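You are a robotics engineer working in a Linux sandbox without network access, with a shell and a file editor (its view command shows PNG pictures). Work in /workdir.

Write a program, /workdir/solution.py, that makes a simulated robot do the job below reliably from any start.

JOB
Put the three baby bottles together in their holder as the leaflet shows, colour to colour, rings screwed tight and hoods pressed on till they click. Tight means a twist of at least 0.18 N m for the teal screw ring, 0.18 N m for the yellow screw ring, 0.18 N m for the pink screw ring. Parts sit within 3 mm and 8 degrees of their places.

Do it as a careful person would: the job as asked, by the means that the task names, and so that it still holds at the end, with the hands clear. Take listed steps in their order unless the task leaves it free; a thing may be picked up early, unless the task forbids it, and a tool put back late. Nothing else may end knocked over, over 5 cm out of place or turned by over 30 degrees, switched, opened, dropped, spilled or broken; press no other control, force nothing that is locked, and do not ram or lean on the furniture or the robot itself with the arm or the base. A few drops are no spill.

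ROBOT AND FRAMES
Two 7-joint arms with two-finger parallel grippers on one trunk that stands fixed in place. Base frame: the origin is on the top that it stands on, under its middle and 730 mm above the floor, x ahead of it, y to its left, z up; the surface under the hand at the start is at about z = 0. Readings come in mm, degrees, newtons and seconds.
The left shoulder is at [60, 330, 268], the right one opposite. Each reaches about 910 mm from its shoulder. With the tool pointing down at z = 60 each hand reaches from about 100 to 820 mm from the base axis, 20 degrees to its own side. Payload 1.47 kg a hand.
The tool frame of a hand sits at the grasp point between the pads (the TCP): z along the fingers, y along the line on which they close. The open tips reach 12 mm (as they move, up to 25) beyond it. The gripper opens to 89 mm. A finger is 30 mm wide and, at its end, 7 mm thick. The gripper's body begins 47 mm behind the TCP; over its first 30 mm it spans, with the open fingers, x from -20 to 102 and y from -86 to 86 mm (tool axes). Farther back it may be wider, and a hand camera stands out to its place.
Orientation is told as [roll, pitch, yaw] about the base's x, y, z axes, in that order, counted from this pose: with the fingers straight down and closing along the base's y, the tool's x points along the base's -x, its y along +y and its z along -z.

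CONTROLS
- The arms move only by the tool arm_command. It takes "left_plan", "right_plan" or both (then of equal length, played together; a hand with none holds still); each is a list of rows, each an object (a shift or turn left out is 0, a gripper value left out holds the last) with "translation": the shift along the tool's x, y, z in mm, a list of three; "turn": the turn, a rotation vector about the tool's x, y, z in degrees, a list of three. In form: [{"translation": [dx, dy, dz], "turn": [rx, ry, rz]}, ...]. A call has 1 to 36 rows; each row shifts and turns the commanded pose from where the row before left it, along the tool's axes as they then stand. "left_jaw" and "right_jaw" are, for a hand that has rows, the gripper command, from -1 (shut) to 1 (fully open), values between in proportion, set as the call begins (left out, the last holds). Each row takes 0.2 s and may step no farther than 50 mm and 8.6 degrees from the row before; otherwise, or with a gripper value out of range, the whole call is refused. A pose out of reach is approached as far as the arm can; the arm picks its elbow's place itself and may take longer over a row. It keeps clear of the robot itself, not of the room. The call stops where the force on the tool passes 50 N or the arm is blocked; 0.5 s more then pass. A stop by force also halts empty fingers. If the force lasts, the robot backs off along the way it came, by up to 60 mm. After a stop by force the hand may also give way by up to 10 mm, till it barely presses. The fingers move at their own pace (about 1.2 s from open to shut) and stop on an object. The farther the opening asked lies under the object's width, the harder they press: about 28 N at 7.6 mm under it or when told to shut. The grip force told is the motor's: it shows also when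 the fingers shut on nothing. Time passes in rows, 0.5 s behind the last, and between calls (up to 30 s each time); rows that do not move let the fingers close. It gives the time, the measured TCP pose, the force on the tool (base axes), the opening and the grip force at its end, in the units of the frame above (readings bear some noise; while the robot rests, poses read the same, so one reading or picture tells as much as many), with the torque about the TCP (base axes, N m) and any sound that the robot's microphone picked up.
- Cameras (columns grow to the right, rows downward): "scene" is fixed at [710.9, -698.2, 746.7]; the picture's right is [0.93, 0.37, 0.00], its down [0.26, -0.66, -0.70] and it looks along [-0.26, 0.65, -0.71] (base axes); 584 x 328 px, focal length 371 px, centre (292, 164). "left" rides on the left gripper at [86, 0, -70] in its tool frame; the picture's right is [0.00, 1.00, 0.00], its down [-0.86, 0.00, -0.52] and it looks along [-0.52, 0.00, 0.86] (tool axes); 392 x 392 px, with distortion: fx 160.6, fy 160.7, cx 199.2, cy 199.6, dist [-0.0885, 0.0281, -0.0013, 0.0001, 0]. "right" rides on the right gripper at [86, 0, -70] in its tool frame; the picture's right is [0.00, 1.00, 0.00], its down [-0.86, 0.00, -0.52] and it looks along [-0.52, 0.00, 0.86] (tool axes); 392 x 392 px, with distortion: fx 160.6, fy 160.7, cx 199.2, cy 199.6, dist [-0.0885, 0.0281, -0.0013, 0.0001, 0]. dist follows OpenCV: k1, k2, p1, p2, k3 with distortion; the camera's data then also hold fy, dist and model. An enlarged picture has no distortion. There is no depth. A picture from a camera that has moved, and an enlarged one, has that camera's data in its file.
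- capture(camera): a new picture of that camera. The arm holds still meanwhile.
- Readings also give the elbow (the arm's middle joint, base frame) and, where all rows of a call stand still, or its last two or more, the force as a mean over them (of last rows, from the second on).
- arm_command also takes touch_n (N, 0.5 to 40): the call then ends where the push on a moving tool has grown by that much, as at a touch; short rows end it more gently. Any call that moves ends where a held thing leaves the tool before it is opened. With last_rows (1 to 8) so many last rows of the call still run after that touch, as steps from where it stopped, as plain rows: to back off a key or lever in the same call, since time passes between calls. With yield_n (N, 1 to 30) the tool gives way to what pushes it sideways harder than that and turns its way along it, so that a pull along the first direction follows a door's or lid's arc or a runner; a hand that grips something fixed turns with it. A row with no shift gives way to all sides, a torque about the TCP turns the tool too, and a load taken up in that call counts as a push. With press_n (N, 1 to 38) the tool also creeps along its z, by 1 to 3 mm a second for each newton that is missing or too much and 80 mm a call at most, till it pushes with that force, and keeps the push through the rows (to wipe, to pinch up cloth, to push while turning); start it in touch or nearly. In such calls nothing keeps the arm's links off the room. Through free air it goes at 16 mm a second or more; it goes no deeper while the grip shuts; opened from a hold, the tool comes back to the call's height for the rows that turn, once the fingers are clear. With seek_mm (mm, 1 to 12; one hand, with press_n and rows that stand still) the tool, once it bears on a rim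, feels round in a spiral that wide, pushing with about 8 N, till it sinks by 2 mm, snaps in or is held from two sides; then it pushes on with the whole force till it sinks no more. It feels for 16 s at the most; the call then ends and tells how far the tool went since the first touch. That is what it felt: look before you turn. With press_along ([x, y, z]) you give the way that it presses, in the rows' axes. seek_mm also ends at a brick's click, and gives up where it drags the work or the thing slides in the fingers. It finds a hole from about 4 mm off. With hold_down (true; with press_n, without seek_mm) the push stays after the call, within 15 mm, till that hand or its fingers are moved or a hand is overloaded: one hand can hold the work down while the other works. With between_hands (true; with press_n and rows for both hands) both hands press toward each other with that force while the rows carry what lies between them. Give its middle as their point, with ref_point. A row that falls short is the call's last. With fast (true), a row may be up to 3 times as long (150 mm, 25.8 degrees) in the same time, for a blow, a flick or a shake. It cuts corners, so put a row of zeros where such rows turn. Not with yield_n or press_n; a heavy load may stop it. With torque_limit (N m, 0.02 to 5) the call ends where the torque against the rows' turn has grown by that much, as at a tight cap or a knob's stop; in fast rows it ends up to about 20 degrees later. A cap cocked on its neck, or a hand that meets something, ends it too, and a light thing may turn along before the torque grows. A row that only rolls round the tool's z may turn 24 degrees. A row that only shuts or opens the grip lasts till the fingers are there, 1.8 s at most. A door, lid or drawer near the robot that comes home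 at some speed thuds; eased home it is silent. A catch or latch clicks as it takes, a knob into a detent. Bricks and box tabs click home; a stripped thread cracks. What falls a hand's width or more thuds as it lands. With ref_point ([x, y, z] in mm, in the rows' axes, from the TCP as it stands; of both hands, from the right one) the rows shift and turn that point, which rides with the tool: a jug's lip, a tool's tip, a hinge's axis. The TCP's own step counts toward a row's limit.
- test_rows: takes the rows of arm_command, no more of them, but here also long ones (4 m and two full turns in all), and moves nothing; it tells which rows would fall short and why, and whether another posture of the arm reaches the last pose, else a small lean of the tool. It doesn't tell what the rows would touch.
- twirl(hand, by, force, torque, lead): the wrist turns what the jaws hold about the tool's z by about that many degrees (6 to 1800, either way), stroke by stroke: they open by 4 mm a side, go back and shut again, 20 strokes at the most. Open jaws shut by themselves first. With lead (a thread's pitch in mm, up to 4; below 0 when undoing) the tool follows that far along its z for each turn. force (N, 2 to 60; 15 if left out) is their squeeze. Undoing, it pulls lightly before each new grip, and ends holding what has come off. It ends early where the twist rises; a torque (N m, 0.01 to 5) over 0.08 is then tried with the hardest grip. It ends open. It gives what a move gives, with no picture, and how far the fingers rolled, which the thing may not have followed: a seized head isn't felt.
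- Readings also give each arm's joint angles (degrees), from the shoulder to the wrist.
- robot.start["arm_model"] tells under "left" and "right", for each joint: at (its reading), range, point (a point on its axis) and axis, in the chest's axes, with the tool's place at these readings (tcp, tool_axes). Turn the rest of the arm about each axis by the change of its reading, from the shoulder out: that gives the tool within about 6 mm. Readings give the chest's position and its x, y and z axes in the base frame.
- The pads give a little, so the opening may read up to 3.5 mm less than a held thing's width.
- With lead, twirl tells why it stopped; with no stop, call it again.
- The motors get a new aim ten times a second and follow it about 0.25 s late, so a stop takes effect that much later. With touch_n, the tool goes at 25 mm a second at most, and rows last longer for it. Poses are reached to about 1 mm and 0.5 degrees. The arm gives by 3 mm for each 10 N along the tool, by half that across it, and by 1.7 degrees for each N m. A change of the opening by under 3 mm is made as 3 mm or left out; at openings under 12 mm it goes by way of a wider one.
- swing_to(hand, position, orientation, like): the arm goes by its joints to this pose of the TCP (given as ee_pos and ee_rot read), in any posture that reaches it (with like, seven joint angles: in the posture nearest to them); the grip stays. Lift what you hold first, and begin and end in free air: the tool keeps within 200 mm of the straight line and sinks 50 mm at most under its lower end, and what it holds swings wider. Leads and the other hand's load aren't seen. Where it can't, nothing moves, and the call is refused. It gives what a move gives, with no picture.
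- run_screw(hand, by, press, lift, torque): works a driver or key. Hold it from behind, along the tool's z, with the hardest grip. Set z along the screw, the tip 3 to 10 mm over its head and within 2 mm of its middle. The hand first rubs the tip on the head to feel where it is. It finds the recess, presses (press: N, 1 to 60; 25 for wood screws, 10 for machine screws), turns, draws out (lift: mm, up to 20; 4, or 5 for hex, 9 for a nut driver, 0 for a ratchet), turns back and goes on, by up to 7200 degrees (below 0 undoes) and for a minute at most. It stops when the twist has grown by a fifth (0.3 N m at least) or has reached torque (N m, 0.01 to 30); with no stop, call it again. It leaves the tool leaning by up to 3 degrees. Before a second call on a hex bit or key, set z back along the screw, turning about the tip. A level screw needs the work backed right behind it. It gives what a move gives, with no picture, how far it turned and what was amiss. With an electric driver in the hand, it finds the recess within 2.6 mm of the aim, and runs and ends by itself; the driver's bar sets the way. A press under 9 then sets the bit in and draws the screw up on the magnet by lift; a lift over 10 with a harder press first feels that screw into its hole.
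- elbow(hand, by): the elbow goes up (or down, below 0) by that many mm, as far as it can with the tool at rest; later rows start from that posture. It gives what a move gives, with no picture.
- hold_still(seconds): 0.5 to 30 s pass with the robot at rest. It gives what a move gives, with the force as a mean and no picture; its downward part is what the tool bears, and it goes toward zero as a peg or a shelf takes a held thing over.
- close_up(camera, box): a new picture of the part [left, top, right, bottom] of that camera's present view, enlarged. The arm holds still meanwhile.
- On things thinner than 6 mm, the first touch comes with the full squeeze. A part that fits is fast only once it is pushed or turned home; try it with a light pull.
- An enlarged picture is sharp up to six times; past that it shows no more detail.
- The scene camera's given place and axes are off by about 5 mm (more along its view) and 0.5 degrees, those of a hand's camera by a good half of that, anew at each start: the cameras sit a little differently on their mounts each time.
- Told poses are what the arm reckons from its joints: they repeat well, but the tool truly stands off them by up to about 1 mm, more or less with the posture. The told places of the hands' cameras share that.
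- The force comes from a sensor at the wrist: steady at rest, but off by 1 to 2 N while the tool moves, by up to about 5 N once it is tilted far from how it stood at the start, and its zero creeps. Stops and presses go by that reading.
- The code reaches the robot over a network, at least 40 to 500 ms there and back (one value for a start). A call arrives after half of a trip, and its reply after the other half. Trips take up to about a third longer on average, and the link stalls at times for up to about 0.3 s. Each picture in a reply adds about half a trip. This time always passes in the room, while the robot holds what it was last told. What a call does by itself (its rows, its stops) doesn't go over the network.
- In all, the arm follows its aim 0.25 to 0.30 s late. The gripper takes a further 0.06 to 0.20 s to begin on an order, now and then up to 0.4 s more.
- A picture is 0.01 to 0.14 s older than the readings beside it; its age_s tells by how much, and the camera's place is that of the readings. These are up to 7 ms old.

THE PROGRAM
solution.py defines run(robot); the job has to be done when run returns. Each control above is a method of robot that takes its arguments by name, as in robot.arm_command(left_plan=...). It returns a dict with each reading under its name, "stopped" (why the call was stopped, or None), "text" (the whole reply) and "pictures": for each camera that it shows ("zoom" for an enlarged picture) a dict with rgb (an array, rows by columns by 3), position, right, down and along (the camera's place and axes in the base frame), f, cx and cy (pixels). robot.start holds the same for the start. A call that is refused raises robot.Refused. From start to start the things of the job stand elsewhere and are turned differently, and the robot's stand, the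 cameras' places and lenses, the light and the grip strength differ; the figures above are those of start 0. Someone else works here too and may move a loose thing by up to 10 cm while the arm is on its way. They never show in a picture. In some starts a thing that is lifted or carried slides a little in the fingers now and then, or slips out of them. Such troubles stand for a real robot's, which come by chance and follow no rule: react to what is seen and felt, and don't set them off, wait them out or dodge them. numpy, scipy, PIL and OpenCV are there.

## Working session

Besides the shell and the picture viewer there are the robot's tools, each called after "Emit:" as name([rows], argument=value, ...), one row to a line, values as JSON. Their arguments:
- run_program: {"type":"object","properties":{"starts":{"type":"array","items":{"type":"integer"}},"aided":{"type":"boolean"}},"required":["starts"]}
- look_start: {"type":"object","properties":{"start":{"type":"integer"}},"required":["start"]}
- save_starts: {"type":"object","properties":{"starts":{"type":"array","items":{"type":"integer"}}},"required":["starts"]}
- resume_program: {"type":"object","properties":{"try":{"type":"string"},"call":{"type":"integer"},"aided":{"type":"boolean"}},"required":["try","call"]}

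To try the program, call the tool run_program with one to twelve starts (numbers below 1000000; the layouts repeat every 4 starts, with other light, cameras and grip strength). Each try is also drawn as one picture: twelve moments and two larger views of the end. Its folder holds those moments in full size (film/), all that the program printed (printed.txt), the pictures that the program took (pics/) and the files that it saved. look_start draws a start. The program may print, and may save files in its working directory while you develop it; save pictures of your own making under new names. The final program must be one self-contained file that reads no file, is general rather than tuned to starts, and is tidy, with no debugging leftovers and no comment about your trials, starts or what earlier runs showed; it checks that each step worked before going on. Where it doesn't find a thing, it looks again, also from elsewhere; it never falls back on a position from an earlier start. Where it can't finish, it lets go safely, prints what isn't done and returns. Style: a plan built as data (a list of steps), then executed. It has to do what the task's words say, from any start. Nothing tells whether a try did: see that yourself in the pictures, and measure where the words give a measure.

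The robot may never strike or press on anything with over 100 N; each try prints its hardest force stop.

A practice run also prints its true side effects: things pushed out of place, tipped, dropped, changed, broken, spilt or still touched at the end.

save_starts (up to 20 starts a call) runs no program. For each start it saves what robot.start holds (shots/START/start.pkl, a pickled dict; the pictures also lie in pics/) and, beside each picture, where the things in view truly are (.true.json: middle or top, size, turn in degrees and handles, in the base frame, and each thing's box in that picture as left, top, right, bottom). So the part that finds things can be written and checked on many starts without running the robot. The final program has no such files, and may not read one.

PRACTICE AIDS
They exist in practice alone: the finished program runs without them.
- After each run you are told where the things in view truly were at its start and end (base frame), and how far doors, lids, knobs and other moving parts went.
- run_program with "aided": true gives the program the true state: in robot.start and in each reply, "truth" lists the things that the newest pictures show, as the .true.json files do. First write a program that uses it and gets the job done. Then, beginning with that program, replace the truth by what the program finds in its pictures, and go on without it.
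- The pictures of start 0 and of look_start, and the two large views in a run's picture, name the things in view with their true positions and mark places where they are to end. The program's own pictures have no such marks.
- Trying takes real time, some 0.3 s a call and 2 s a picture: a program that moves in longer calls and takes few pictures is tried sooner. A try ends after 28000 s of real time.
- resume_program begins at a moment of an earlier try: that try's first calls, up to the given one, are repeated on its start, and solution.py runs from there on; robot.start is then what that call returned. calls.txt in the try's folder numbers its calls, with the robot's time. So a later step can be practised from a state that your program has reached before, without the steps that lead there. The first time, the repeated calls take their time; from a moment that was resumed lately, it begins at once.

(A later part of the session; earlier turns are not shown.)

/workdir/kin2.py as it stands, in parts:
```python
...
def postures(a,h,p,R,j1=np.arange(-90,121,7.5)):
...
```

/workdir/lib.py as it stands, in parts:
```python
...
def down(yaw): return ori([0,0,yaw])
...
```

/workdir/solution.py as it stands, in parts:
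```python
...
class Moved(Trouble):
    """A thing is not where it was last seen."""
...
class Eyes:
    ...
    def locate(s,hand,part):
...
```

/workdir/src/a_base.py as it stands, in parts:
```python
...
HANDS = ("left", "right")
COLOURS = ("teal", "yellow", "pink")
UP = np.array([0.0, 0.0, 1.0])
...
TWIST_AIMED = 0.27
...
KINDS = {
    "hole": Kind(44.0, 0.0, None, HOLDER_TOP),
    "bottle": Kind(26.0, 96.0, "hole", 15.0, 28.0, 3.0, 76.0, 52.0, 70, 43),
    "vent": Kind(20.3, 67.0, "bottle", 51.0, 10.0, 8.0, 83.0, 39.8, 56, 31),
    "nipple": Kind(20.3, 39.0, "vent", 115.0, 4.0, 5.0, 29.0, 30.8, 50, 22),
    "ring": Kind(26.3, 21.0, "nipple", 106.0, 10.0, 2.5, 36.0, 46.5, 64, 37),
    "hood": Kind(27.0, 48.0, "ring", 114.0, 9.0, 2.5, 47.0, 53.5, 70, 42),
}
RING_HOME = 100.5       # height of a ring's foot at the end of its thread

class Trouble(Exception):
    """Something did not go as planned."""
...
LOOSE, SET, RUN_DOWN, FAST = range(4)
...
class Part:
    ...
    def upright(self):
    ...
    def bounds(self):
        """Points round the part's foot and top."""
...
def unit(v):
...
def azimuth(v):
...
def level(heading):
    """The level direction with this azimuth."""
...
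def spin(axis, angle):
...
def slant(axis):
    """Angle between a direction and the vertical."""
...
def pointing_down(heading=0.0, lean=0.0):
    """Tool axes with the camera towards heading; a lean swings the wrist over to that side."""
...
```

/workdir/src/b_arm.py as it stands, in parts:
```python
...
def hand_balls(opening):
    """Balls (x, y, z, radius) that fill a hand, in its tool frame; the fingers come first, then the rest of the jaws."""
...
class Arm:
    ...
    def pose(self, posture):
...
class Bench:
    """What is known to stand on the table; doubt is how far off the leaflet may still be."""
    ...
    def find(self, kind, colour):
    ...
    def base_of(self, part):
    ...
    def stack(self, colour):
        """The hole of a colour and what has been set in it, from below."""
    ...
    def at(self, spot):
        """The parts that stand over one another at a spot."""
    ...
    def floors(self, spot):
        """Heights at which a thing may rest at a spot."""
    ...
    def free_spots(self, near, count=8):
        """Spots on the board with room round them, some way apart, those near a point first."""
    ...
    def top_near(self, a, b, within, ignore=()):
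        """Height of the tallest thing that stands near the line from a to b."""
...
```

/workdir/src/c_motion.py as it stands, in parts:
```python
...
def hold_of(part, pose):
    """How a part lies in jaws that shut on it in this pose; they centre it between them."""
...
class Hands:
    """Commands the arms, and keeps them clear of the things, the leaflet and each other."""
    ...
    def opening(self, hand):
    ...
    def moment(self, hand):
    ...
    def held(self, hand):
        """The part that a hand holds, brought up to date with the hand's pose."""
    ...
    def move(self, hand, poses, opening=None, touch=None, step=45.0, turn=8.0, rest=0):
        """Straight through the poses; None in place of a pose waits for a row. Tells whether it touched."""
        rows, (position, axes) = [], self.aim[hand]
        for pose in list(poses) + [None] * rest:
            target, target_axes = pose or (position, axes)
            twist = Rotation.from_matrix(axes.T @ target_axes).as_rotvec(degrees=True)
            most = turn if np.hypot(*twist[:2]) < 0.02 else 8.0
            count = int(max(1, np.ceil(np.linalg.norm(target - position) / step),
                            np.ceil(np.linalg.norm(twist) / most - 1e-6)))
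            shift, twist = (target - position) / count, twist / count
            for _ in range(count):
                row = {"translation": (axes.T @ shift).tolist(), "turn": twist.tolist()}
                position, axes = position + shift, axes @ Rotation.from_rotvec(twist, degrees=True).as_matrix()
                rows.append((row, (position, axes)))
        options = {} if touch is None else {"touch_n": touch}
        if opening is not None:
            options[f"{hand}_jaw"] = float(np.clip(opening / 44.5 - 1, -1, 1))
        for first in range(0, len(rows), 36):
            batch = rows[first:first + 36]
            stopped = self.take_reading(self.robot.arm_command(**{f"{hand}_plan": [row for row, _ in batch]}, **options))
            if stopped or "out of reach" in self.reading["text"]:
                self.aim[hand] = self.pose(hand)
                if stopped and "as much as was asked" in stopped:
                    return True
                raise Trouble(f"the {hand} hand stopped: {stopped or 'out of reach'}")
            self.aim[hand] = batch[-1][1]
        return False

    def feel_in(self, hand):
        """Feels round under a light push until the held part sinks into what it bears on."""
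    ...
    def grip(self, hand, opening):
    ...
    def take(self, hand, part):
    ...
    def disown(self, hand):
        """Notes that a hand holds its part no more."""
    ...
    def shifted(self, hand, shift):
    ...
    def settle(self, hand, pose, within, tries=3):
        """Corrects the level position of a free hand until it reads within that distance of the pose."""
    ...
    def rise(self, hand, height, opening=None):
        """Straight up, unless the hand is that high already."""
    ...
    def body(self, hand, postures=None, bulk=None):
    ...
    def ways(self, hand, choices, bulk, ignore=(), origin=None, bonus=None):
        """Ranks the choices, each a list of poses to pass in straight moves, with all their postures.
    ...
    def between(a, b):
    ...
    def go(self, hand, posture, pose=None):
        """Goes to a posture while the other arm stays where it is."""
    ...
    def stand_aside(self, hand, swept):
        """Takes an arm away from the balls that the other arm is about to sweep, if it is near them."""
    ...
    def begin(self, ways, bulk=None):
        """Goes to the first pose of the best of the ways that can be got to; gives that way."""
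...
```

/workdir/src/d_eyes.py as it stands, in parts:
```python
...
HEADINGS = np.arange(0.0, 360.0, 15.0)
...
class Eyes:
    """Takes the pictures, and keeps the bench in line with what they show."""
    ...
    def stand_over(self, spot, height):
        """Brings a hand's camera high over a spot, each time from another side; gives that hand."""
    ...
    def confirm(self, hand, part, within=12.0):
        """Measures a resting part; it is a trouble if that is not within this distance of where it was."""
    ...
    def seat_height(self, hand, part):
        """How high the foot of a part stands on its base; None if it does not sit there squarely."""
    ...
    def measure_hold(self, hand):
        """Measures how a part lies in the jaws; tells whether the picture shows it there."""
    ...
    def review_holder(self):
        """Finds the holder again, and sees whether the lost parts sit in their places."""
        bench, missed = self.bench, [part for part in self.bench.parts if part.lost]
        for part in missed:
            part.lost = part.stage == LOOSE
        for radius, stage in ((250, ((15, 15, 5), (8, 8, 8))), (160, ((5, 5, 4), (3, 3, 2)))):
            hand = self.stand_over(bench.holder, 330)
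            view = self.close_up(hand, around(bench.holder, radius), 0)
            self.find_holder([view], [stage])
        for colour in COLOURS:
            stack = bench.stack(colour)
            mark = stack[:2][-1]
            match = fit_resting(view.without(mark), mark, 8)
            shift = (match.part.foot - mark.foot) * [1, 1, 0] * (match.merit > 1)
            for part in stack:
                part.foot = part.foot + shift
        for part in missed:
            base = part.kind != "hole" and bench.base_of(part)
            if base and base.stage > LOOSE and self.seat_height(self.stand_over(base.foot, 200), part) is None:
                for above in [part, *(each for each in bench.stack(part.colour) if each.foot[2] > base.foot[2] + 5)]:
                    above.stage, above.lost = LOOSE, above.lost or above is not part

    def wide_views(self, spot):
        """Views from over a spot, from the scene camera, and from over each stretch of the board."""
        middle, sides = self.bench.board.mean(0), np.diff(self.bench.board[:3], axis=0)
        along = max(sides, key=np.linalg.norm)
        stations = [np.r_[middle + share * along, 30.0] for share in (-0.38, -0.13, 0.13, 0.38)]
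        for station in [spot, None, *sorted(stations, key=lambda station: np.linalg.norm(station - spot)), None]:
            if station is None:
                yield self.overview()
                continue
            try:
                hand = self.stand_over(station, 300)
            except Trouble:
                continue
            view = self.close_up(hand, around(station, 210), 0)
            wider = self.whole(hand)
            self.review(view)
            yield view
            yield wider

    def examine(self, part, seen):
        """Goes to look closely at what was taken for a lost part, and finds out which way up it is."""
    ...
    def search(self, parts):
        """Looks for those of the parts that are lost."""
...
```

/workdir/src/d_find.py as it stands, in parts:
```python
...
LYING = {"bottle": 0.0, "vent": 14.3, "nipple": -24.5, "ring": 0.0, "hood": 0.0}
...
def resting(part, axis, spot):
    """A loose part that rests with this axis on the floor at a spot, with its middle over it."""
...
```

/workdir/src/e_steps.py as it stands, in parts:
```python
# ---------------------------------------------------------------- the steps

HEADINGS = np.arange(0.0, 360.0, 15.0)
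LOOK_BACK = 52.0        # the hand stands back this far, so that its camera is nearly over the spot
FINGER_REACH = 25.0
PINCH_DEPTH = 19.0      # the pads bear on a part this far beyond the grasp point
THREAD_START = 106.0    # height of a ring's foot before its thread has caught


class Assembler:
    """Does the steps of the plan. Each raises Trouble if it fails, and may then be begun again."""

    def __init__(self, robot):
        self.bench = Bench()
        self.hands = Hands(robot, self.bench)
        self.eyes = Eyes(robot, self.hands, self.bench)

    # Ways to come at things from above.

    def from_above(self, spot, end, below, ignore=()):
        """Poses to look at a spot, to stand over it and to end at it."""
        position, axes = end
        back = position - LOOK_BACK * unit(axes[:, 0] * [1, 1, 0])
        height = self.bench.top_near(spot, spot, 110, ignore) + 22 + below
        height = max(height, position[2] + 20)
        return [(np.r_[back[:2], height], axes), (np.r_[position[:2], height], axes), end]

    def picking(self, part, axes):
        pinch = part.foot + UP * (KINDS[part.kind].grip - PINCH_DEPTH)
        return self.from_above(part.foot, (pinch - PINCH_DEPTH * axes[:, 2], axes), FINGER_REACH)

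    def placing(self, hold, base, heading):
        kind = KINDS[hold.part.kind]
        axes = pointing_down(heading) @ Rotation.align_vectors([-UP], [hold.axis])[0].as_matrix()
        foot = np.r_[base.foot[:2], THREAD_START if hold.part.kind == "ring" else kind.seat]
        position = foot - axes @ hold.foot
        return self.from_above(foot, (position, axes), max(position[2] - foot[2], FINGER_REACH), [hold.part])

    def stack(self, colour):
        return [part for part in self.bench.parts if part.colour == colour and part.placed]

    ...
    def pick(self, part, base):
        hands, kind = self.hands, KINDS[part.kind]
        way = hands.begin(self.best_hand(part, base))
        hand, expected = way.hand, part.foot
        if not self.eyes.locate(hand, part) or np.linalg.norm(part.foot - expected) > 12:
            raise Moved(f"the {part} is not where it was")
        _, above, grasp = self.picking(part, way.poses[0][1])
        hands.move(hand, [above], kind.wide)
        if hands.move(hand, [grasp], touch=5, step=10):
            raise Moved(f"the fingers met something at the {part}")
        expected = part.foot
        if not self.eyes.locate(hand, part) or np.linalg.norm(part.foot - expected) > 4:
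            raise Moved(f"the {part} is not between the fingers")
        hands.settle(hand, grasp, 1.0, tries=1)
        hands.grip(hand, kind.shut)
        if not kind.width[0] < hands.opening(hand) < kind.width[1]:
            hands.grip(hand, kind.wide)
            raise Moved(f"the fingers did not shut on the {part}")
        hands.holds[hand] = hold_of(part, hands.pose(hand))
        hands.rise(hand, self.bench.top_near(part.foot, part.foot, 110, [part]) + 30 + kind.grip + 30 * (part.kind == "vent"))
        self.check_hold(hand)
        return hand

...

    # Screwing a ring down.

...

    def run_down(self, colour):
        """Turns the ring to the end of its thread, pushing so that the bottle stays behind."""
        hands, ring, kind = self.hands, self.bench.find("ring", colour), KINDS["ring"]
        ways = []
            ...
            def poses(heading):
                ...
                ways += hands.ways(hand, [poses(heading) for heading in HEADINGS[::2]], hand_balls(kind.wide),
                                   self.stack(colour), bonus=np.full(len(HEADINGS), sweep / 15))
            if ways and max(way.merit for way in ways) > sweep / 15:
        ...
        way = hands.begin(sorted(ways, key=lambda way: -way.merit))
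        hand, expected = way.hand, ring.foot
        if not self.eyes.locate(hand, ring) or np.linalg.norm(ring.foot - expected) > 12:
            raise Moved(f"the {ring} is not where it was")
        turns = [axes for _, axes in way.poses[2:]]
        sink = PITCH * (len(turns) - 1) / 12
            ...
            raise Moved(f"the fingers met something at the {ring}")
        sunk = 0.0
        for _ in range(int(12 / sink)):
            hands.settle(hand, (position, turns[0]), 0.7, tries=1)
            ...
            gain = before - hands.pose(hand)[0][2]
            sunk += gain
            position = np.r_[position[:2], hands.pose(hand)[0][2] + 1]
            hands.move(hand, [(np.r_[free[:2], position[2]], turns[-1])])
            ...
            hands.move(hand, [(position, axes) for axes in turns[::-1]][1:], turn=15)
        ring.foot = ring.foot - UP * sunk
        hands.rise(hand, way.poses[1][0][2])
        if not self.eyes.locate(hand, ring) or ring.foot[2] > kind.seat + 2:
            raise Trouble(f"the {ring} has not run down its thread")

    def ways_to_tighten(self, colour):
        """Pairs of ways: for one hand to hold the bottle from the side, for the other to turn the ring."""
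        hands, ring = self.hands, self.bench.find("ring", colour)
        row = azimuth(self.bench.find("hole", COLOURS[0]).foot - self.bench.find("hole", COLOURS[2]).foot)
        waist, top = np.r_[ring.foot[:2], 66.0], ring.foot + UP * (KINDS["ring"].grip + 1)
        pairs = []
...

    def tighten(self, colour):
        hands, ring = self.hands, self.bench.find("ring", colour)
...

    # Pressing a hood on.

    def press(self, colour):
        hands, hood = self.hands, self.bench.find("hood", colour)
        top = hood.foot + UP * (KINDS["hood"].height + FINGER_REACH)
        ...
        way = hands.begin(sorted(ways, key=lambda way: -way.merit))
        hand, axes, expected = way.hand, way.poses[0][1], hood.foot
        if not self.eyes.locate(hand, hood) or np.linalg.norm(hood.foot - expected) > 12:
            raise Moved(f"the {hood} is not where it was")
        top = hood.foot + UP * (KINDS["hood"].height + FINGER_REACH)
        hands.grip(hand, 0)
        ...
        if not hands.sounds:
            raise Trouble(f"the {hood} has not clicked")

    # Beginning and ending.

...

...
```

```bash
cd /workdir; python3 - <<'E'
s=open('src/a_base.py').read()
s=s.replace('"bottle", 51.0, 10.0, 8.0, 83.0','"bottle", 50.2, 10.0, 8.0, 84.0').replace('"vent", 115.0, 4.0, 5.0, 29.0','"vent", 114.5, 4.0, 5.5, 30.0').replace('"nipple", 106.0, 10.0, 2.5, 36.0','"nipple", 105.2, 10.0, 2.5, 37.0').replace('"ring", 114.0, 9.0','"ring", 113.2, 9.0').replace("RING_HOME = 100.5 ","RING_HOME = 99.7  ")
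open('src/a_base.py','w').write(s)
s=open('src/d_eyes.py').read()
a=s.index("        for part in missed:\n            base = part.kind"); b=s.index("    def wide_views")
s=s[:a]+'''        for part in missed:
            if part.kind != "hole" and part.stage <= SET and bench.base_of(part).stage > LOOSE:
                if self.seat_height(self.stand_over(bench.base_of(part).foot, 200), part) is None:
                    part.stage = LOOSE

'''+s[b:]
open('src/d_eyes.py','w').write(s)

s=open('src/e_steps.py').read()
mid=s[s.index("    # Screwing a ring down."):s.index("    # Beginning and ending.")]
head='''# ---------------------------------------------------------------- the steps

FINGER_REACH = 25.0
PINCH_DEPTH = 19.0      # the pads bear on a part this far beyond the grasp point
LEANS = (-55.0, 35.0)   # how far a hand can lean either way with its fingers at the board
SQUARE_HOLD = 28.0      # a part that tips more than this in the jaws is put down and taken again


class Assembler:
    """Does the steps of the plan. Each raises Trouble if it fails, and may be begun again after recover."""

    def __init__(self, robot):
        self.bench = Bench()
        self.hands = Hands(robot, self.bench)
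        self.eyes = Eyes(robot, self.hands, self.bench)
        self.surveyed = False

    # Ways to come at things from above.

    def from_above(self, spot, end, below):
        """Poses to look at a spot, to stand over it and to end at it; the hand's load hangs so far below it."""
        position, axes = end
        out = unit(axes[:, 0] * [1, 1, 0])
        back = position - out * max(0.0, axes @ [86.0, 0.0, -70.0] @ out - 34)
        height = max(self.bench.top_near(spot, spot, 110) + 22 + below, position[2] + 20)
        return [(np.r_[back[:2], height], axes), (np.r_[position[:2], height], axes), end]

    def picking(self, part, axes):
        pinch = part.foot + part.axis * (KINDS[part.kind].grip - PINCH_DEPTH)
        position = pinch - PINCH_DEPTH * axes[:, 2]
        below = np.abs(axes[2]) @ [15.0, 0.0, FINGER_REACH]
        position[2] = max(position[2], self.bench.floors(part.middle)[0] * (pinch[2] < 40) + below + 3)
        return self.from_above(part.middle, (position, axes), below + 25 * (not part.upright))

    def setting(self, hold, part, heading):
        """Poses to bring a held part to the pose given by part, with the hand's camera towards heading."""
        wanted = pointing_down(heading).T @ part.axis
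        axes = pointing_down(heading) @ Rotation.align_vectors([wanted], [hold.axis])[0].as_matrix()
        position = part.foot - axes @ hold.foot
        return self.from_above(part.middle, (position, axes), max(position[2] - part.bounds[:, 2].min(), FINGER_REACH))

    def seated(self, part):
        return replace(part, foot=np.r_[self.bench.base_of(part).foot[:2], KINDS[part.kind].seat], axis=UP)

    @staticmethod
    def tip_of(hold):
        """By how much the top of a held part leans towards the hand's camera."""
        return np.degrees(np.arctan2(hold.axis[0], -hold.axis[2]))

    def can_seat(self, hold):
        """A vent cannot stand on the board, so it goes to its bottle even if it is held aslant."""
        return abs(self.tip_of(hold)) < (50 if hold.part.kind == "vent" else SQUARE_HOLD)

    def ways_to_seat(self, hand, hold, origin=None):
        choices = [self.setting(hold, self.seated(hold.part), heading) for heading in HEADINGS]
        bulk = self.hands.bulk(hand, KINDS[hold.part.kind].wide, hold)
        return self.hands.ways(hand, choices, bulk, [hold.part, *self.bench.stack(hold.part.colour)], origin)

    def ways_to_put_down(self, hand, hold, origin=None):
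        """Ways to set a held part on a free spot: as nearly upright as the hand can lean, or else on its side."""
        tip, part = self.tip_of(hold), hold.part
        tilt = np.clip(0.0, tip + LEANS[0], tip + LEANS[1])
        if abs(tilt) > SQUARE_HOLD or part.kind == "vent":
            tilt = np.clip(np.copysign(90 - LYING[part.kind], tip), tip + LEANS[0], tip + LEANS[1])
        choices = [self.setting(hold, resting(part, spin(level(heading + 90), tilt) @ UP, spot + UP), heading)
                   for spot in self.bench.free_spots(part.middle) for heading in HEADINGS[::2]]
        bulk = self.hands.bulk(hand, KINDS[part.kind].wide, hold)
        return self.hands.ways(hand, choices, bulk, [part], origin) if choices else []

    @staticmethod
    def grasps(part):
        """Groups of tool axes to take a part with, the handiest first."""
        if part.upright:
            return [[pointing_down(heading, lean) for heading in HEADINGS] for lean in (0, 12, -12, 24, -24)]
        tops = HEADINGS if part.axis[2] < -0.7 else [azimuth(part.axis)]
        return [[pointing_down(top + 180 * (lean < 0), lean) for top in tops] for lean in (*LEANS, -45.0)] + [
            [pointing_down(top + side) for top in tops for side in (0, 180)]]

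    def ways_to_pick(self, part):
        """Ways to pick a part, for the hand that has the most room both there and where it goes next."""
        options = []
        for rank, group in enumerate(self.grasps(part)):
            for hand in HANDS:
                picks = self.hands.ways(hand, [self.picking(part, axes) for axes in group],
                                        hand_balls(KINDS[part.kind].wide), self.bench.at(part.middle))
                if picks:
                    hold = hold_of(part, picks[0].poses[-1])
                    onward = (self.ways_to_seat if self.can_seat(hold) else self.ways_to_put_down)(hand, hold, picks[0].postures[0])
                    reach = np.linalg.norm((part.foot - self.hands.arms[hand].shoulder)[:2])
                    helps = part.upright or picks[0].poses[0][1][2, 2] > -0.99
                    options += [(picks[0].merit + way.merit - 0.02 * abs(reach - 400) - 4 * rank - 100 * (not helps), picks)
                                for way in onward[:1]]
            if any(merit > 12 for merit, _ in options):
                break
        if not options:
            raise Trouble(f"neither hand can bring the {part} to its place")
        return max(options, key=lambda option: option[0])[1]

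    # Fitting a part.

    def pick(self, part):
        hands, kind = self.hands, KINDS[part.kind]
        way = hands.begin(self.ways_to_pick(part))
        hand, axes, before = way.hand, way.poses[0][1], azimuth(part.axis)
        self.eyes.confirm(hand, part)
        if abs(part.axis[2]) < 0.7:
            axes = spin(UP, azimuth(part.axis) - before) @ axes
        _, above, grasp = self.picking(part, axes)
        hands.move(hand, [above], kind.wide)
        if hands.move(hand, [grasp], touch=5, step=10):
            part.lost = True
            raise Trouble(f"the fingers met something at the {part}")
        self.eyes.confirm(hand, part, within=4.0)
        hands.settle(hand, grasp, 1.0, tries=1)
        hands.grip(hand, kind.shut)
        if not self.grips(hand, part):
            part.lost = True
            raise Trouble(f"the fingers did not shut on the {part}")
        hands.take(hand, part)
        lift = self.bench.top_near(part.foot, part.foot, 110) + 30 - part.bounds[:, 2].min()
        hands.rise(hand, grasp[0][2] + max(lift, 40))
        self.check_hold(hand)
        return hand

    def grips(self, hand, part):
        kind = KINDS[part.kind]
        return kind.shut + 0.8 < self.hands.opening(hand) < 2 * kind.radius + 4

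    def check_hold(self, hand):
        """Tells whether the part in the jaws can go to its seat as it is held."""
        part = self.hands.holds[hand].part
        seen = self.grips(hand, part) and self.eyes.measure_hold(hand)
        if not self.grips(hand, part):
            raise Trouble(f"the {part} has slipped out of the fingers")
        return seen and self.can_seat(self.hands.holds[hand])

    def let_go(self, hand):
        hands, part = self.hands, self.hands.holds[hand].part
        hands.disown(hand)
        hands.grip(hand, max(KINDS[part.kind].wide, hands.opening(hand) + 14))
        hands.rise(hand, part.bounds[:, 2].max() + FINGER_REACH + 25)

    def put_down(self, hand):
        """Sets what a hand holds on a free spot, and sees how it has come to rest."""
        hands, part = self.hands, self.hands.held(hand)
        position, axes = hands.begin(self.ways_to_put_down(hand, hands.holds[hand])).poses[-1]
        hands.move(hand, [(np.r_[position[:2], hands.aim[hand][0][2]], axes)])
        if not hands.move(hand, [(position + 25 * UP, axes)], touch=4, step=10):
            hands.move(hand, [(position - 12 * UP, axes)], touch=3, step=3)
        self.let_go(hand)
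        part.lost = True
        self.eyes.examine(part, part)

    def place(self, hand):
        hands, part = self.hands, self.hands.holds[hand].part
        kind, base = KINDS[part.kind], self.bench.base_of(part)
        heading = azimuth(hands.begin(self.ways_to_seat(hand, hands.holds[hand])).poses[0][1][:, 1]) + 90
        self.eyes.confirm(hand, base)
        hands.move(hand, [self.setting(hands.holds[hand], self.seated(part), heading)[1]])
        if not self.check_hold(hand):
            raise Trouble(f"the {part} has shifted in the fingers")
        _, above, (position, axes) = self.setting(hands.holds[hand], self.seated(part), heading)
        near = position + UP * (kind.entry + 6), axes
        hands.move(hand, [above])
        if not hands.move(hand, [near], touch=5, step=10):
            hands.settle(hand, near, 0.5)
            hands.move(hand, [hands.shifted(hand, -UP * (kind.entry + 10))], touch=3, step=3)
        if kind.drop < hands.pose(hand)[0][2] - position[2] < kind.entry + 5:
            hands.feel_in(hand)
        # A ring that has come to rest on the rim of the neck drops over it once it is let go.
        if hands.pose(hand)[0][2] - position[2] > (kind.entry + 1.5 if part.kind == "ring" else kind.drop):
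            raise Trouble(f"the {part} does not go onto the {base}")
        self.let_go(hand)
        if self.eyes.seat_height(hand, part) is None:
            raise Trouble(f"the {part} does not sit in its place")

    def fit(self, part):
        """Brings a part to its seat; one that cannot be held squarely is first set upright."""
        hand = next((hand for hand in HANDS if self.hands.holds[hand]), None)
        if hand and (self.hands.holds[hand].part is not part or not self.check_hold(hand)):
            return self.put_down(hand)
        hand = hand or self.pick(part)
        return self.place(hand) if self.can_seat(self.hands.holds[hand]) else self.put_down(hand)

'''
mid=mid.replace('''def run_down(self, colour):''','def run_down(self, ring):').replace('''hands, ring, kind = self.hands, self.bench.find("ring", colour), KINDS["ring"]''','''hands, kind = self.hands, KINDS["ring"]''')
mid=mid.replace("self.stack(colour)","self.bench.stack(ring.colour)")
mid=mid.replace('''        hand, expected = way.hand, ring.foot
        if not self.eyes.locate(hand, ring) or np.linalg.norm(ring.foot - expected) > 12:
            raise Moved(f"the {ring} is not where it was")
''','''        hand = way.hand
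        self.eyes.confirm(hand, ring)
''').replace("raise Moved(","raise Trouble(")
mid=mid.replace('''        ring.foot = ring.foot - UP * sunk
        hands.rise(hand, way.poses[1][0][2])
        if not self.eyes.locate(hand, ring) or ring.foot[2] > kind.seat + 2:
            raise Trouble(f"the {ring} has not run down its thread")
''','''        hands.rise(hand, way.poses[1][0][2])
        if (self.eyes.seat_height(hand, ring) or np.inf) > RING_HOME + 2:
            raise Trouble(f"the {ring} has not run down its thread")
        ring.stage = RUN_DOWN
''')
mid=mid.replace("            sunk += gain\n","            sunk, ring.foot = sunk + gain, ring.foot - UP * gain\n").replace("        sunk = 0.0\n","        sunk = max(0.0, kind.seat - 1 - ring.foot[2])\n")
mid=mid.replace("def ways_to_tighten(self, colour)","def ways_to_tighten(self, ring)").replace('''        hands, ring = self.hands, self.bench.find("ring", colour)
        row = azimuth(self.bench.find("hole", COLOURS[0]).foot - self.bench.find("hole", COLOURS[2]).foot)
''','''        hands, row = self.hands, azimuth(self.bench.row)
''')
a=mid.index("    def tighten"); b=mid.index("    # Pressing a hood on.")
mid=mid[:a]+'''    def twist_ring(self, ring, way):
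        """Turns a ring on in short strokes until the wrist feels the twist aimed at; gives the twist."""
        hands, hand, first = self.hands, way.hand, way.poses[2][1]
        self.eyes.confirm(hand, ring)
        top = ring.foot + UP * (KINDS["ring"].grip + 1)
        hands.move(hand, [(top + UP * 45, first)], 60)
        try:
            if hands.move(hand, [(top, first)], touch=6, step=10):
                raise Trouble(f"the fingers met something at the {ring}")
            hands.settle(hand, (top, first), 0.8, tries=1)
            top = hands.aim[hand][0]
            for _ in range(16):
                zero = hands.moment(hand)[2]
                hands.grip(hand, 34)
                for angle in (6, 12, 18, 24):
                    hands.move(hand, [(top, spin(UP, -angle) @ first)], rest=2)
                    if hands.moment(hand)[2] - zero > TWIST_AIMED:
                        return hands.moment(hand)[2] - zero
                hands.grip(hand, 60)
                hands.move(hand, [(top, first)], turn=12)
            return 0.0
        finally:
            hands.grip(hand, 60)
            hands.move(hand, [(top + UP * 45, first), way.poses[0]])

    def tighten(self, ring):
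        """One hand holds the bottle from the side while the other twists the ring."""
        hands, pairs = self.hands, self.ways_to_tighten(ring)
        if not pairs:
            raise Trouble(f"the {ring.colour} bottle cannot be held from the side")
        hold, turn = pairs[0]
        holder, turner = hold.hand, turn.hand
        hands.begin([hold], hand_balls(70))
        hands.move(holder, hold.poses[1:2], 70)
        if hands.move(holder, hold.poses[2:], touch=8, step=10):
            ring.lost = True
            raise Trouble(f"the fingers met something beside the {ring.colour} bottle")
        try:
            hands.settle(holder, hold.poses[-1], 0.8, tries=1)
            hands.grip(holder, 40)
            if not self.grips(holder, self.bench.find("bottle", ring.colour)):
                ring.lost = True
                raise Trouble(f"the fingers did not shut on the {ring.colour} bottle")
            hands.go(turner, turn.postures[0], turn.poses[0])
            twist = self.twist_ring(ring, turn)
        finally:
            leaving = np.vstack([hands.between(a, b) for a, b in zip(hold.postures, hold.postures[1:])])
            hands.stand_aside(turner, hands.body(holder, leaving, hand_balls(70)).reshape(-1, 4))
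            hands.grip(holder, 70)
            hands.move(holder, hold.poses[-2::-1], step=20)
        if twist < TWIST_AIMED:
            raise Trouble(f"the {ring} has not come tight")
        print(f"The {ring} took a twist of {twist:.2f} N m.")
        ring.stage = FAST

'''+mid[b:]
p=mid.index("    def press(self")
press=mid[p:].replace("def press(self, colour)","def press(self, hood)").replace('hands, hood = self.hands, self.bench.find("hood", colour)','hands = self.hands').replace("stack(ring.colour)","stack(hood.colour)")
press=press.replace('''        hand, axes, expected = way.hand, way.poses[0][1], hood.foot
        if not self.eyes.locate(hand, hood) or np.linalg.norm(hood.foot - expected) > 12:
            raise Trouble(f"the {hood} is not where it was")
''','''        hand, axes = way.hand, way.poses[0][1]
        self.eyes.confirm(hand, hood)
''').replace('''            raise Trouble(f"the {hood} has not clicked")
''','''            raise Trouble(f"the {hood} has not clicked")
        hood.stage = FAST
''')
mid=mid[:p]+press
tail='''    # Beginning, mending and ending.

    def survey(self, _):
        self.eyes.survey()
        self.surveyed = True

    def withdraw(self):
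        """Opens the hands that hold no part, and lifts both off the work; the upper one first."""
        hands = self.hands
        for hand in sorted(HANDS, key=lambda hand: -hands.pose(hand)[0][2]):
            if hands.holds[hand]:
                hands.move(hand, [], rest=4)
                part = hands.holds[hand].part
                if not self.grips(hand, part):
                    hands.disown(hand)
                    part.lost = True
            if not hands.holds[hand] and hands.opening(hand) < 56:
                hands.grip(hand, max(hands.opening(hand) + 16, 50))
            position = hands.pose(hand)[0]
            load = KINDS[hands.holds[hand].part.kind].grip + 20 if hands.holds[hand] else FINGER_REACH
            hands.rise(hand, self.bench.top_near(position, position, 110) + load + 40)

    def recover(self):
        """Gets clear after a trouble, and finds what has gone astray."""
        bench = self.bench
        self.withdraw()
        if self.surveyed:
            if any(part.lost and (part.stage > LOOSE or np.linalg.norm((part.middle - bench.holder)[:2]) < 125) for part in bench.parts):
                self.eyes.review_holder()
            self.eyes.search(bench.parts)

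    def finish(self):
        """Puts down what is still held, and takes the hands clear."""
        self.withdraw()
        for hand in HANDS:
            if self.hands.holds[hand]:
                self.put_down(hand)
        for hand in HANDS:
            self.hands.rise(hand, 280)

    def has_done(self, step):
        if step.kind is None:
            return self.surveyed
        return self.bench.find(step.kind, step.colour).stage >= step.stage

    def do(self, step):
        step.action(self, step.kind and self.bench.find(step.kind, step.colour))


# ---------------------------------------------------------------- the plan

# A step is done when the part of this kind and colour has come to this stage.
Step = namedtuple("Step", "says action kind colour stage", defaults=[None] * 3)
MOST_TRIES = 10


def make_plan():
    """The leaflet's steps in their order, each for all three bottles."""
    plan = [Step("find the parts", Assembler.survey)]
    for kind, says in (("bottle", "stand the {} bottle in its hole"), ("vent", "put a vent into the {} bottle"),
                       ("nipple", "set a nipple on the {} bottle")):
        plan += [Step(says.format(colour), Assembler.fit, kind, colour, SET) for colour in COLOURS]
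    for colour in COLOURS:
        plan += [Step(f"set the {colour} ring on", Assembler.fit, "ring", colour, SET),
                 Step(f"screw the {colour} ring down", Assembler.run_down, "ring", colour, RUN_DOWN),
                 Step(f"tighten the {colour} ring", Assembler.tighten, "ring", colour, FAST)]
    for colour in COLOURS:
        plan += [Step(f"set the {colour} hood on", Assembler.fit, "hood", colour, SET),
                 Step(f"press the {colour} hood till it clicks", Assembler.press, "hood", colour, FAST)]
    return plan


def run(robot):
    """Works at the first step that is not done, until none is left or one has failed too often."""
    assembler, plan, tries, troubled = Assembler(robot), make_plan(), Counter(), False
    while undone := [step for step in plan if not assembler.has_done(step)]:
        step = undone[0]
        if tries[step] >= MOST_TRIES:
            break
        try:
            if troubled or assembler.surveyed and any(part.lost for part in assembler.bench.parts):
                assembler.recover()
                troubled = False
            else:
                print(f"Next: {step.says}.")
                assembler.do(step)
                tries[step] += 1
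        except Trouble as trouble:
            print(f"Trouble: {trouble}.")
            tries[step], troubled = tries[step] + 1, True
    try:
        assembler.finish()
    except Trouble as trouble:
        print(f"Trouble: {trouble}.")
    print("Not done: " + "; ".join(step.says for step in undone) + "." if undone else "All three bottles are put together.")
'''
open('src/e_steps.py','w').write(head+mid+tail)
E
cat > src/y_log.py <<'E'
import pickle, time, builtins
NAMES={"vented bottle":"bottle","vent tube":"vent","bottle nipple":"nipple","screw ring":"ring","bottle hood":"hood"}
def things(truth):
    out=[]
    for t in truth or []:
        for n,k in NAMES.items():
            if n in t["name"]:
                c=t["name"].split()[0]; c=c if c in COLOURS else None
                out.append((k,c,np.array(t["centre"],float),t))
        if t["name"]=="bottle holder":
            for c,v in zip(COLOURS,(-86,0,86)): out.append(("hole",c,np.r_[t["centre"][:2],43.0]+v*level(t["yaw"]),t))
    return out
class Logged:
    """Development wrapper: logs each call."""
    def __init__(s, robot):
        s.r=robot; s.start=robot.start; s.Refused=robot.Refused; s.n=getattr(robot,"n0",0); s.last=robot.start; s.f=open("log.txt","w"); s.truth=None
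    def note(s,*a):
        s.f.write(" ".join(str(x) for x in a)+"\n"); s.f.flush()
    def __getattr__(s,name):
        fn=getattr(s.r,name)
        def call(**kw):
            s.n+=1
            try: r=fn(**kw)
            except s.Refused as e:
                s.note(s.n,name,"REFUSED",e,kw); raise
            h=kw.get("hand") or ("left" if "left_plan" in kw else "right" if "right_plan" in kw else None)
            if h:
                s.last=r
                o={k.replace(h+"_",""):(len(v) if k.endswith("plan") else round((v+1)*44.5) if k.endswith("jaw") else v) for k,v in kw.items() if k not in("hand","position","orientation","like","press_along")}
                j=np.round(r[h+"_joint angles"]).astype(int).tolist()
                ex=f" want {np.round(kw['like']).astype(int).tolist()}" if "like" in kw and np.abs(np.array(kw["like"])-j).max()>3 else ""
                s.note(f"{s.n} [{r['time_s']:.0f}] {h[0]} {name[:5]} {o if o else ''} p{r[h+'_ee_pos']} r{r[h+'_ee_rot']} F{r[h+'_wrist_force']} M{r[h+'_moment'][2]} w{r[h+'_grip_width']} g{r[h+'_grasp_force']} J{j}{ex}".replace("'","").replace(", ",","),(r["stopped"] or "")[:(400 if "seek_mm" in kw else 90)],r.get("heard") or "")
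                if "seek_mm" in kw: s.note("   text",r["text"].split("time_s")[0][:400].replace("\n"," "))
            else:
                s.note(s.n,name,kw.get("camera",""),r.get("heard") or ""); s.truth=r.get("truth")
            s.reply=r
            return r
        return call
def off(part):
    T=[t for t in things(LOG.truth) if t[0]==part.kind and t[1] in(part.colour,None)]
    if not T: return ""
    t=min(T,key=lambda t:np.linalg.norm(t[2]-part.middle))
    return f"err {np.round(part.middle-t[2],1).tolist()} true tilt {t[3]['tilt']} yaw {t[3]['yaw']}"
def _wrap(name):
    fn=globals()[name]
    def w(view,part,*a):
        m=fn(view,part,*a); p=m.part
        if not _depth[0] or name=="fit_fallen":
            LOG.note(f"   {name} {p.kind} {p.colour} m {m.merit:.2f} at {np.round(p.foot,1).tolist()} tilt {slant(p.axis):.0f} az {azimuth(p.axis):.0f}",off(p))
            if m.merit<1.15 or name=="fit_fallen":
                v=copy(view); v.__dict__.pop("hues",None); v.colours=np.clip(v.colours,0,255).astype(np.uint8)
                pickle.dump(dict(view=dict(vars(v),others=[vars(o) for o in v.others]),part=vars(part) if name!="fit_fallen" else [vars(q) for q in part],args=a,fit=vars(p),truth=LOG.truth),open(f"f{LOG.n:04d}_{name}_{p.kind}.pkl","wb"))
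        return m
    def deep(view,part,*a):
        _depth[0]+=1
        try: return w(view,part,*a)
        finally: _depth[0]-=1
    globals()[name]=deep if name=="fit_fallen" else w
_depth=[0]
for _n in ("fit_resting","fit_fallen","fit_seated","fit_held"): _wrap(_n)
_scan=scan
def scan(view,wanted,*a):
    F=_scan(view,wanted,*a)
    LOG.note("   scan for",len(wanted),"found",len(F),[f"{p.kind} {p.colour} {np.round(m.part.middle).tolist()} tilt {slant(m.part.axis):.0f} m {m.merit:.2f}" for p,m in F.items()] if len(F)<5 else "")
    return F
_survey=Eyes.survey
def _s(self):
    _survey(self); LOG.note("   leaflet",np.round(self.bench.leaflet,1).tolist(),"errors",{k:np.round(v,2).tolist() for k,v in self.errors.items()})
Eyes.survey=_s
_do=Assembler.do
def _d(self,step):
    pickle.dump(dict(parts=[vars(p) for p in self.bench.parts],bench={k:v for k,v in vars(self.bench).items() if k not in("parts","holes")},errors=self.eyes.errors,tints=self.eyes.tints,lenses={k:{a:b for a,b in vars(v).items() if a!="colours"} for k,v in self.eyes.lenses.items()},surveyed=self.surveyed),open(f"s{LOG.n:04d}.pkl","wb"))
    return _do(self,step)
Assembler.do=_d
_run=run
def run(robot):
    global LOG, print
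    LOG=Logged(robot); t=time.time(); c=time.process_time()
    pickle.dump(robot.start,open("start.pkl","wb"))
    def print(*a):
        LOG.note("##",*a)
        if not str(a[0]).startswith(("Next","The ")): builtins.print(f"[{LOG.n} {LOG.last['time_s']:.0f}]",*a)
    try: _run(LOG)
    finally: print(f"real: {time.time()-t:.0f} s, cpu {time.process_time()-c:.0f} s")
E
cat > bd.sh <<'E'
#!/bin/bash
./build.sh a_base.py b_arm.py c_motion.py d_view.py d_find.py d_eyes.py e_steps.py "$@"
E
chmod +x bd.sh; ./bd.sh y_log.py; python3 -m pyflakes solution.py 2>&1 | head; sed -n '/Screwing a ring/,/def twist_ring/p' src/e_steps.py
```

```text
python3.13: No module named pyflakes
    # Screwing a ring down.

    def inward(self, hand):
        """The way to aim a downward push, since the arm gives outward under it."""
        position = self.hands.pose(hand)[0]
        return 0.25 * unit((self.hands.arms[hand].shoulder - position) * [1, 1, 0]) - UP

    def run_down(self, ring):
        """Turns the ring to the end of its thread, pushing so that the bottle stays behind."""
        hands, kind = self.hands, KINDS["ring"]
        ways = []
        for sweep in (240.0, 180.0, 120.0):
            def poses(heading):
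                position = ring.foot + UP * kind.grip
                turning = [(position, pointing_down(heading - turn)) for turn in np.arange(0, sweep + 1, 30.0)]
                return self.from_above(ring.foot, turning[0], FINGER_REACH)[:2] + turning
            for hand in HANDS:
                ways += hands.ways(hand, [poses(heading) for heading in HEADINGS[::2]], hand_balls(kind.wide),
                                   self.bench.stack(ring.colour), bonus=np.full(len(HEADINGS), sweep / 15))
            if ways and max(way.merit for way in ways) > sweep / 15:
                break
        way = hands.begin(sorted(ways, key=lambda way: -way.merit))
        hand = way.hand
        self.eyes.confirm(hand, ring)
        turns = [axes for _, axes in way.poses[2:]]
        sink = PITCH * (len(turns) - 1) / 12
        position = ring.foot + UP * (kind.grip + 1)
        hands.move(hand, [(np.r_[position[:2], way.poses[1][0][2]], turns[0])], kind.wide)
        if hands.move(hand, [(position, turns[0])], touch=5, step=10):
            raise Trouble(f"the fingers met something at the {ring}")
        sunk = max(0.0, kind.seat - 1 - ring.foot[2])
        for _ in range(int(12 / sink)):
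            hands.settle(hand, (position, turns[0]), 0.7, tries=1)
            hands.grip(hand, kind.shut)
            free = hands.aim[hand][0]
            pressed = free + 7 * self.inward(hand)
            hands.move(hand, [(pressed, turns[0])], step=3.5, rest=1)
            before = hands.pose(hand)[0][2]
            hands.move(hand, [(pressed - UP * sink * k / (len(turns) - 1), axes) for k, axes in enumerate(turns)][1:], turn=15)
            gain = before - hands.pose(hand)[0][2]
            sunk, ring.foot = sunk + gain, ring.foot - UP * gain
            position = np.r_[position[:2], hands.pose(hand)[0][2] + 1]
            hands.move(hand, [(np.r_[free[:2], position[2]], turns[-1])])
            hands.grip(hand, kind.wide)
            if sunk > 3.2 and gain < 0.6 * sink or sunk > 5.3:
                break
            hands.move(hand, [(position, axes) for axes in turns[::-1]][1:], turn=15)
        hands.rise(hand, way.poses[1][0][2])
        if (self.eyes.seat_height(hand, ring) or np.inf) > RING_HOME + 2:
            raise Trouble(f"the {ring} has not run down its thread")
        ring.stage = RUN_DOWN

    def ways_to_tighten(self, ring):
        """Pairs of ways: for one hand to hold the bottle from the side, for the other to turn the ring."""
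        hands, row = self.hands, azimuth(self.bench.row)
        waist, top = np.r_[ring.foot[:2], 66.0], ring.foot + UP * (KINDS["ring"].grip + 1)
        pairs = []
        for side in (row + 90, row - 90):
            holding, turning = [], []
            for off, lean in ((0, 52), (0, 48), (-6, 52), (6, 52)):
                axes, out = pointing_down(side + off, lean), level(side + off)
                end = waist - 13 * axes[:, 2]
                holding.append([(end + out * back + UP * up, axes) for back, up in ((30, 125), (25, 80), (12, 20), (0, 0))])
            for off in (0, -10, 10):
                axes = spin(UP, off) @ pointing_down(side + 180, 3)
                first, last = spin(UP, 12) @ axes, spin(UP, -12) @ axes
                turning.append([(top - 45 * level(side) + UP * 70, first), (top + UP * 45, first), (top, first), (top, last)])
            for holder in HANDS:
                turner = hands.other(holder)
                holds = hands.ways(holder, holding, hand_balls(70), self.bench.stack(ring.colour)[1:])[:12]
                turns = hands.ways(turner, turning, hand_balls(60), self.bench.stack(ring.colour))[:24]
                for hold in holds:
                    fixed = hands.body(holder, hold.postures[-1:], hand_balls(52))[0]
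                    for turn in turns:
                        gap = gap_between(hands.body(turner, turn.postures, hand_balls(60)), fixed).min()
                        if gap > 0:
                            pairs.append((hold.merit + turn.merit + 2 * min(gap, 12), hold, turn))
        return [pair[1:] for pair in sorted(pairs, key=lambda pair: -pair[0])]

    def twist_ring(self, ring, way):
```

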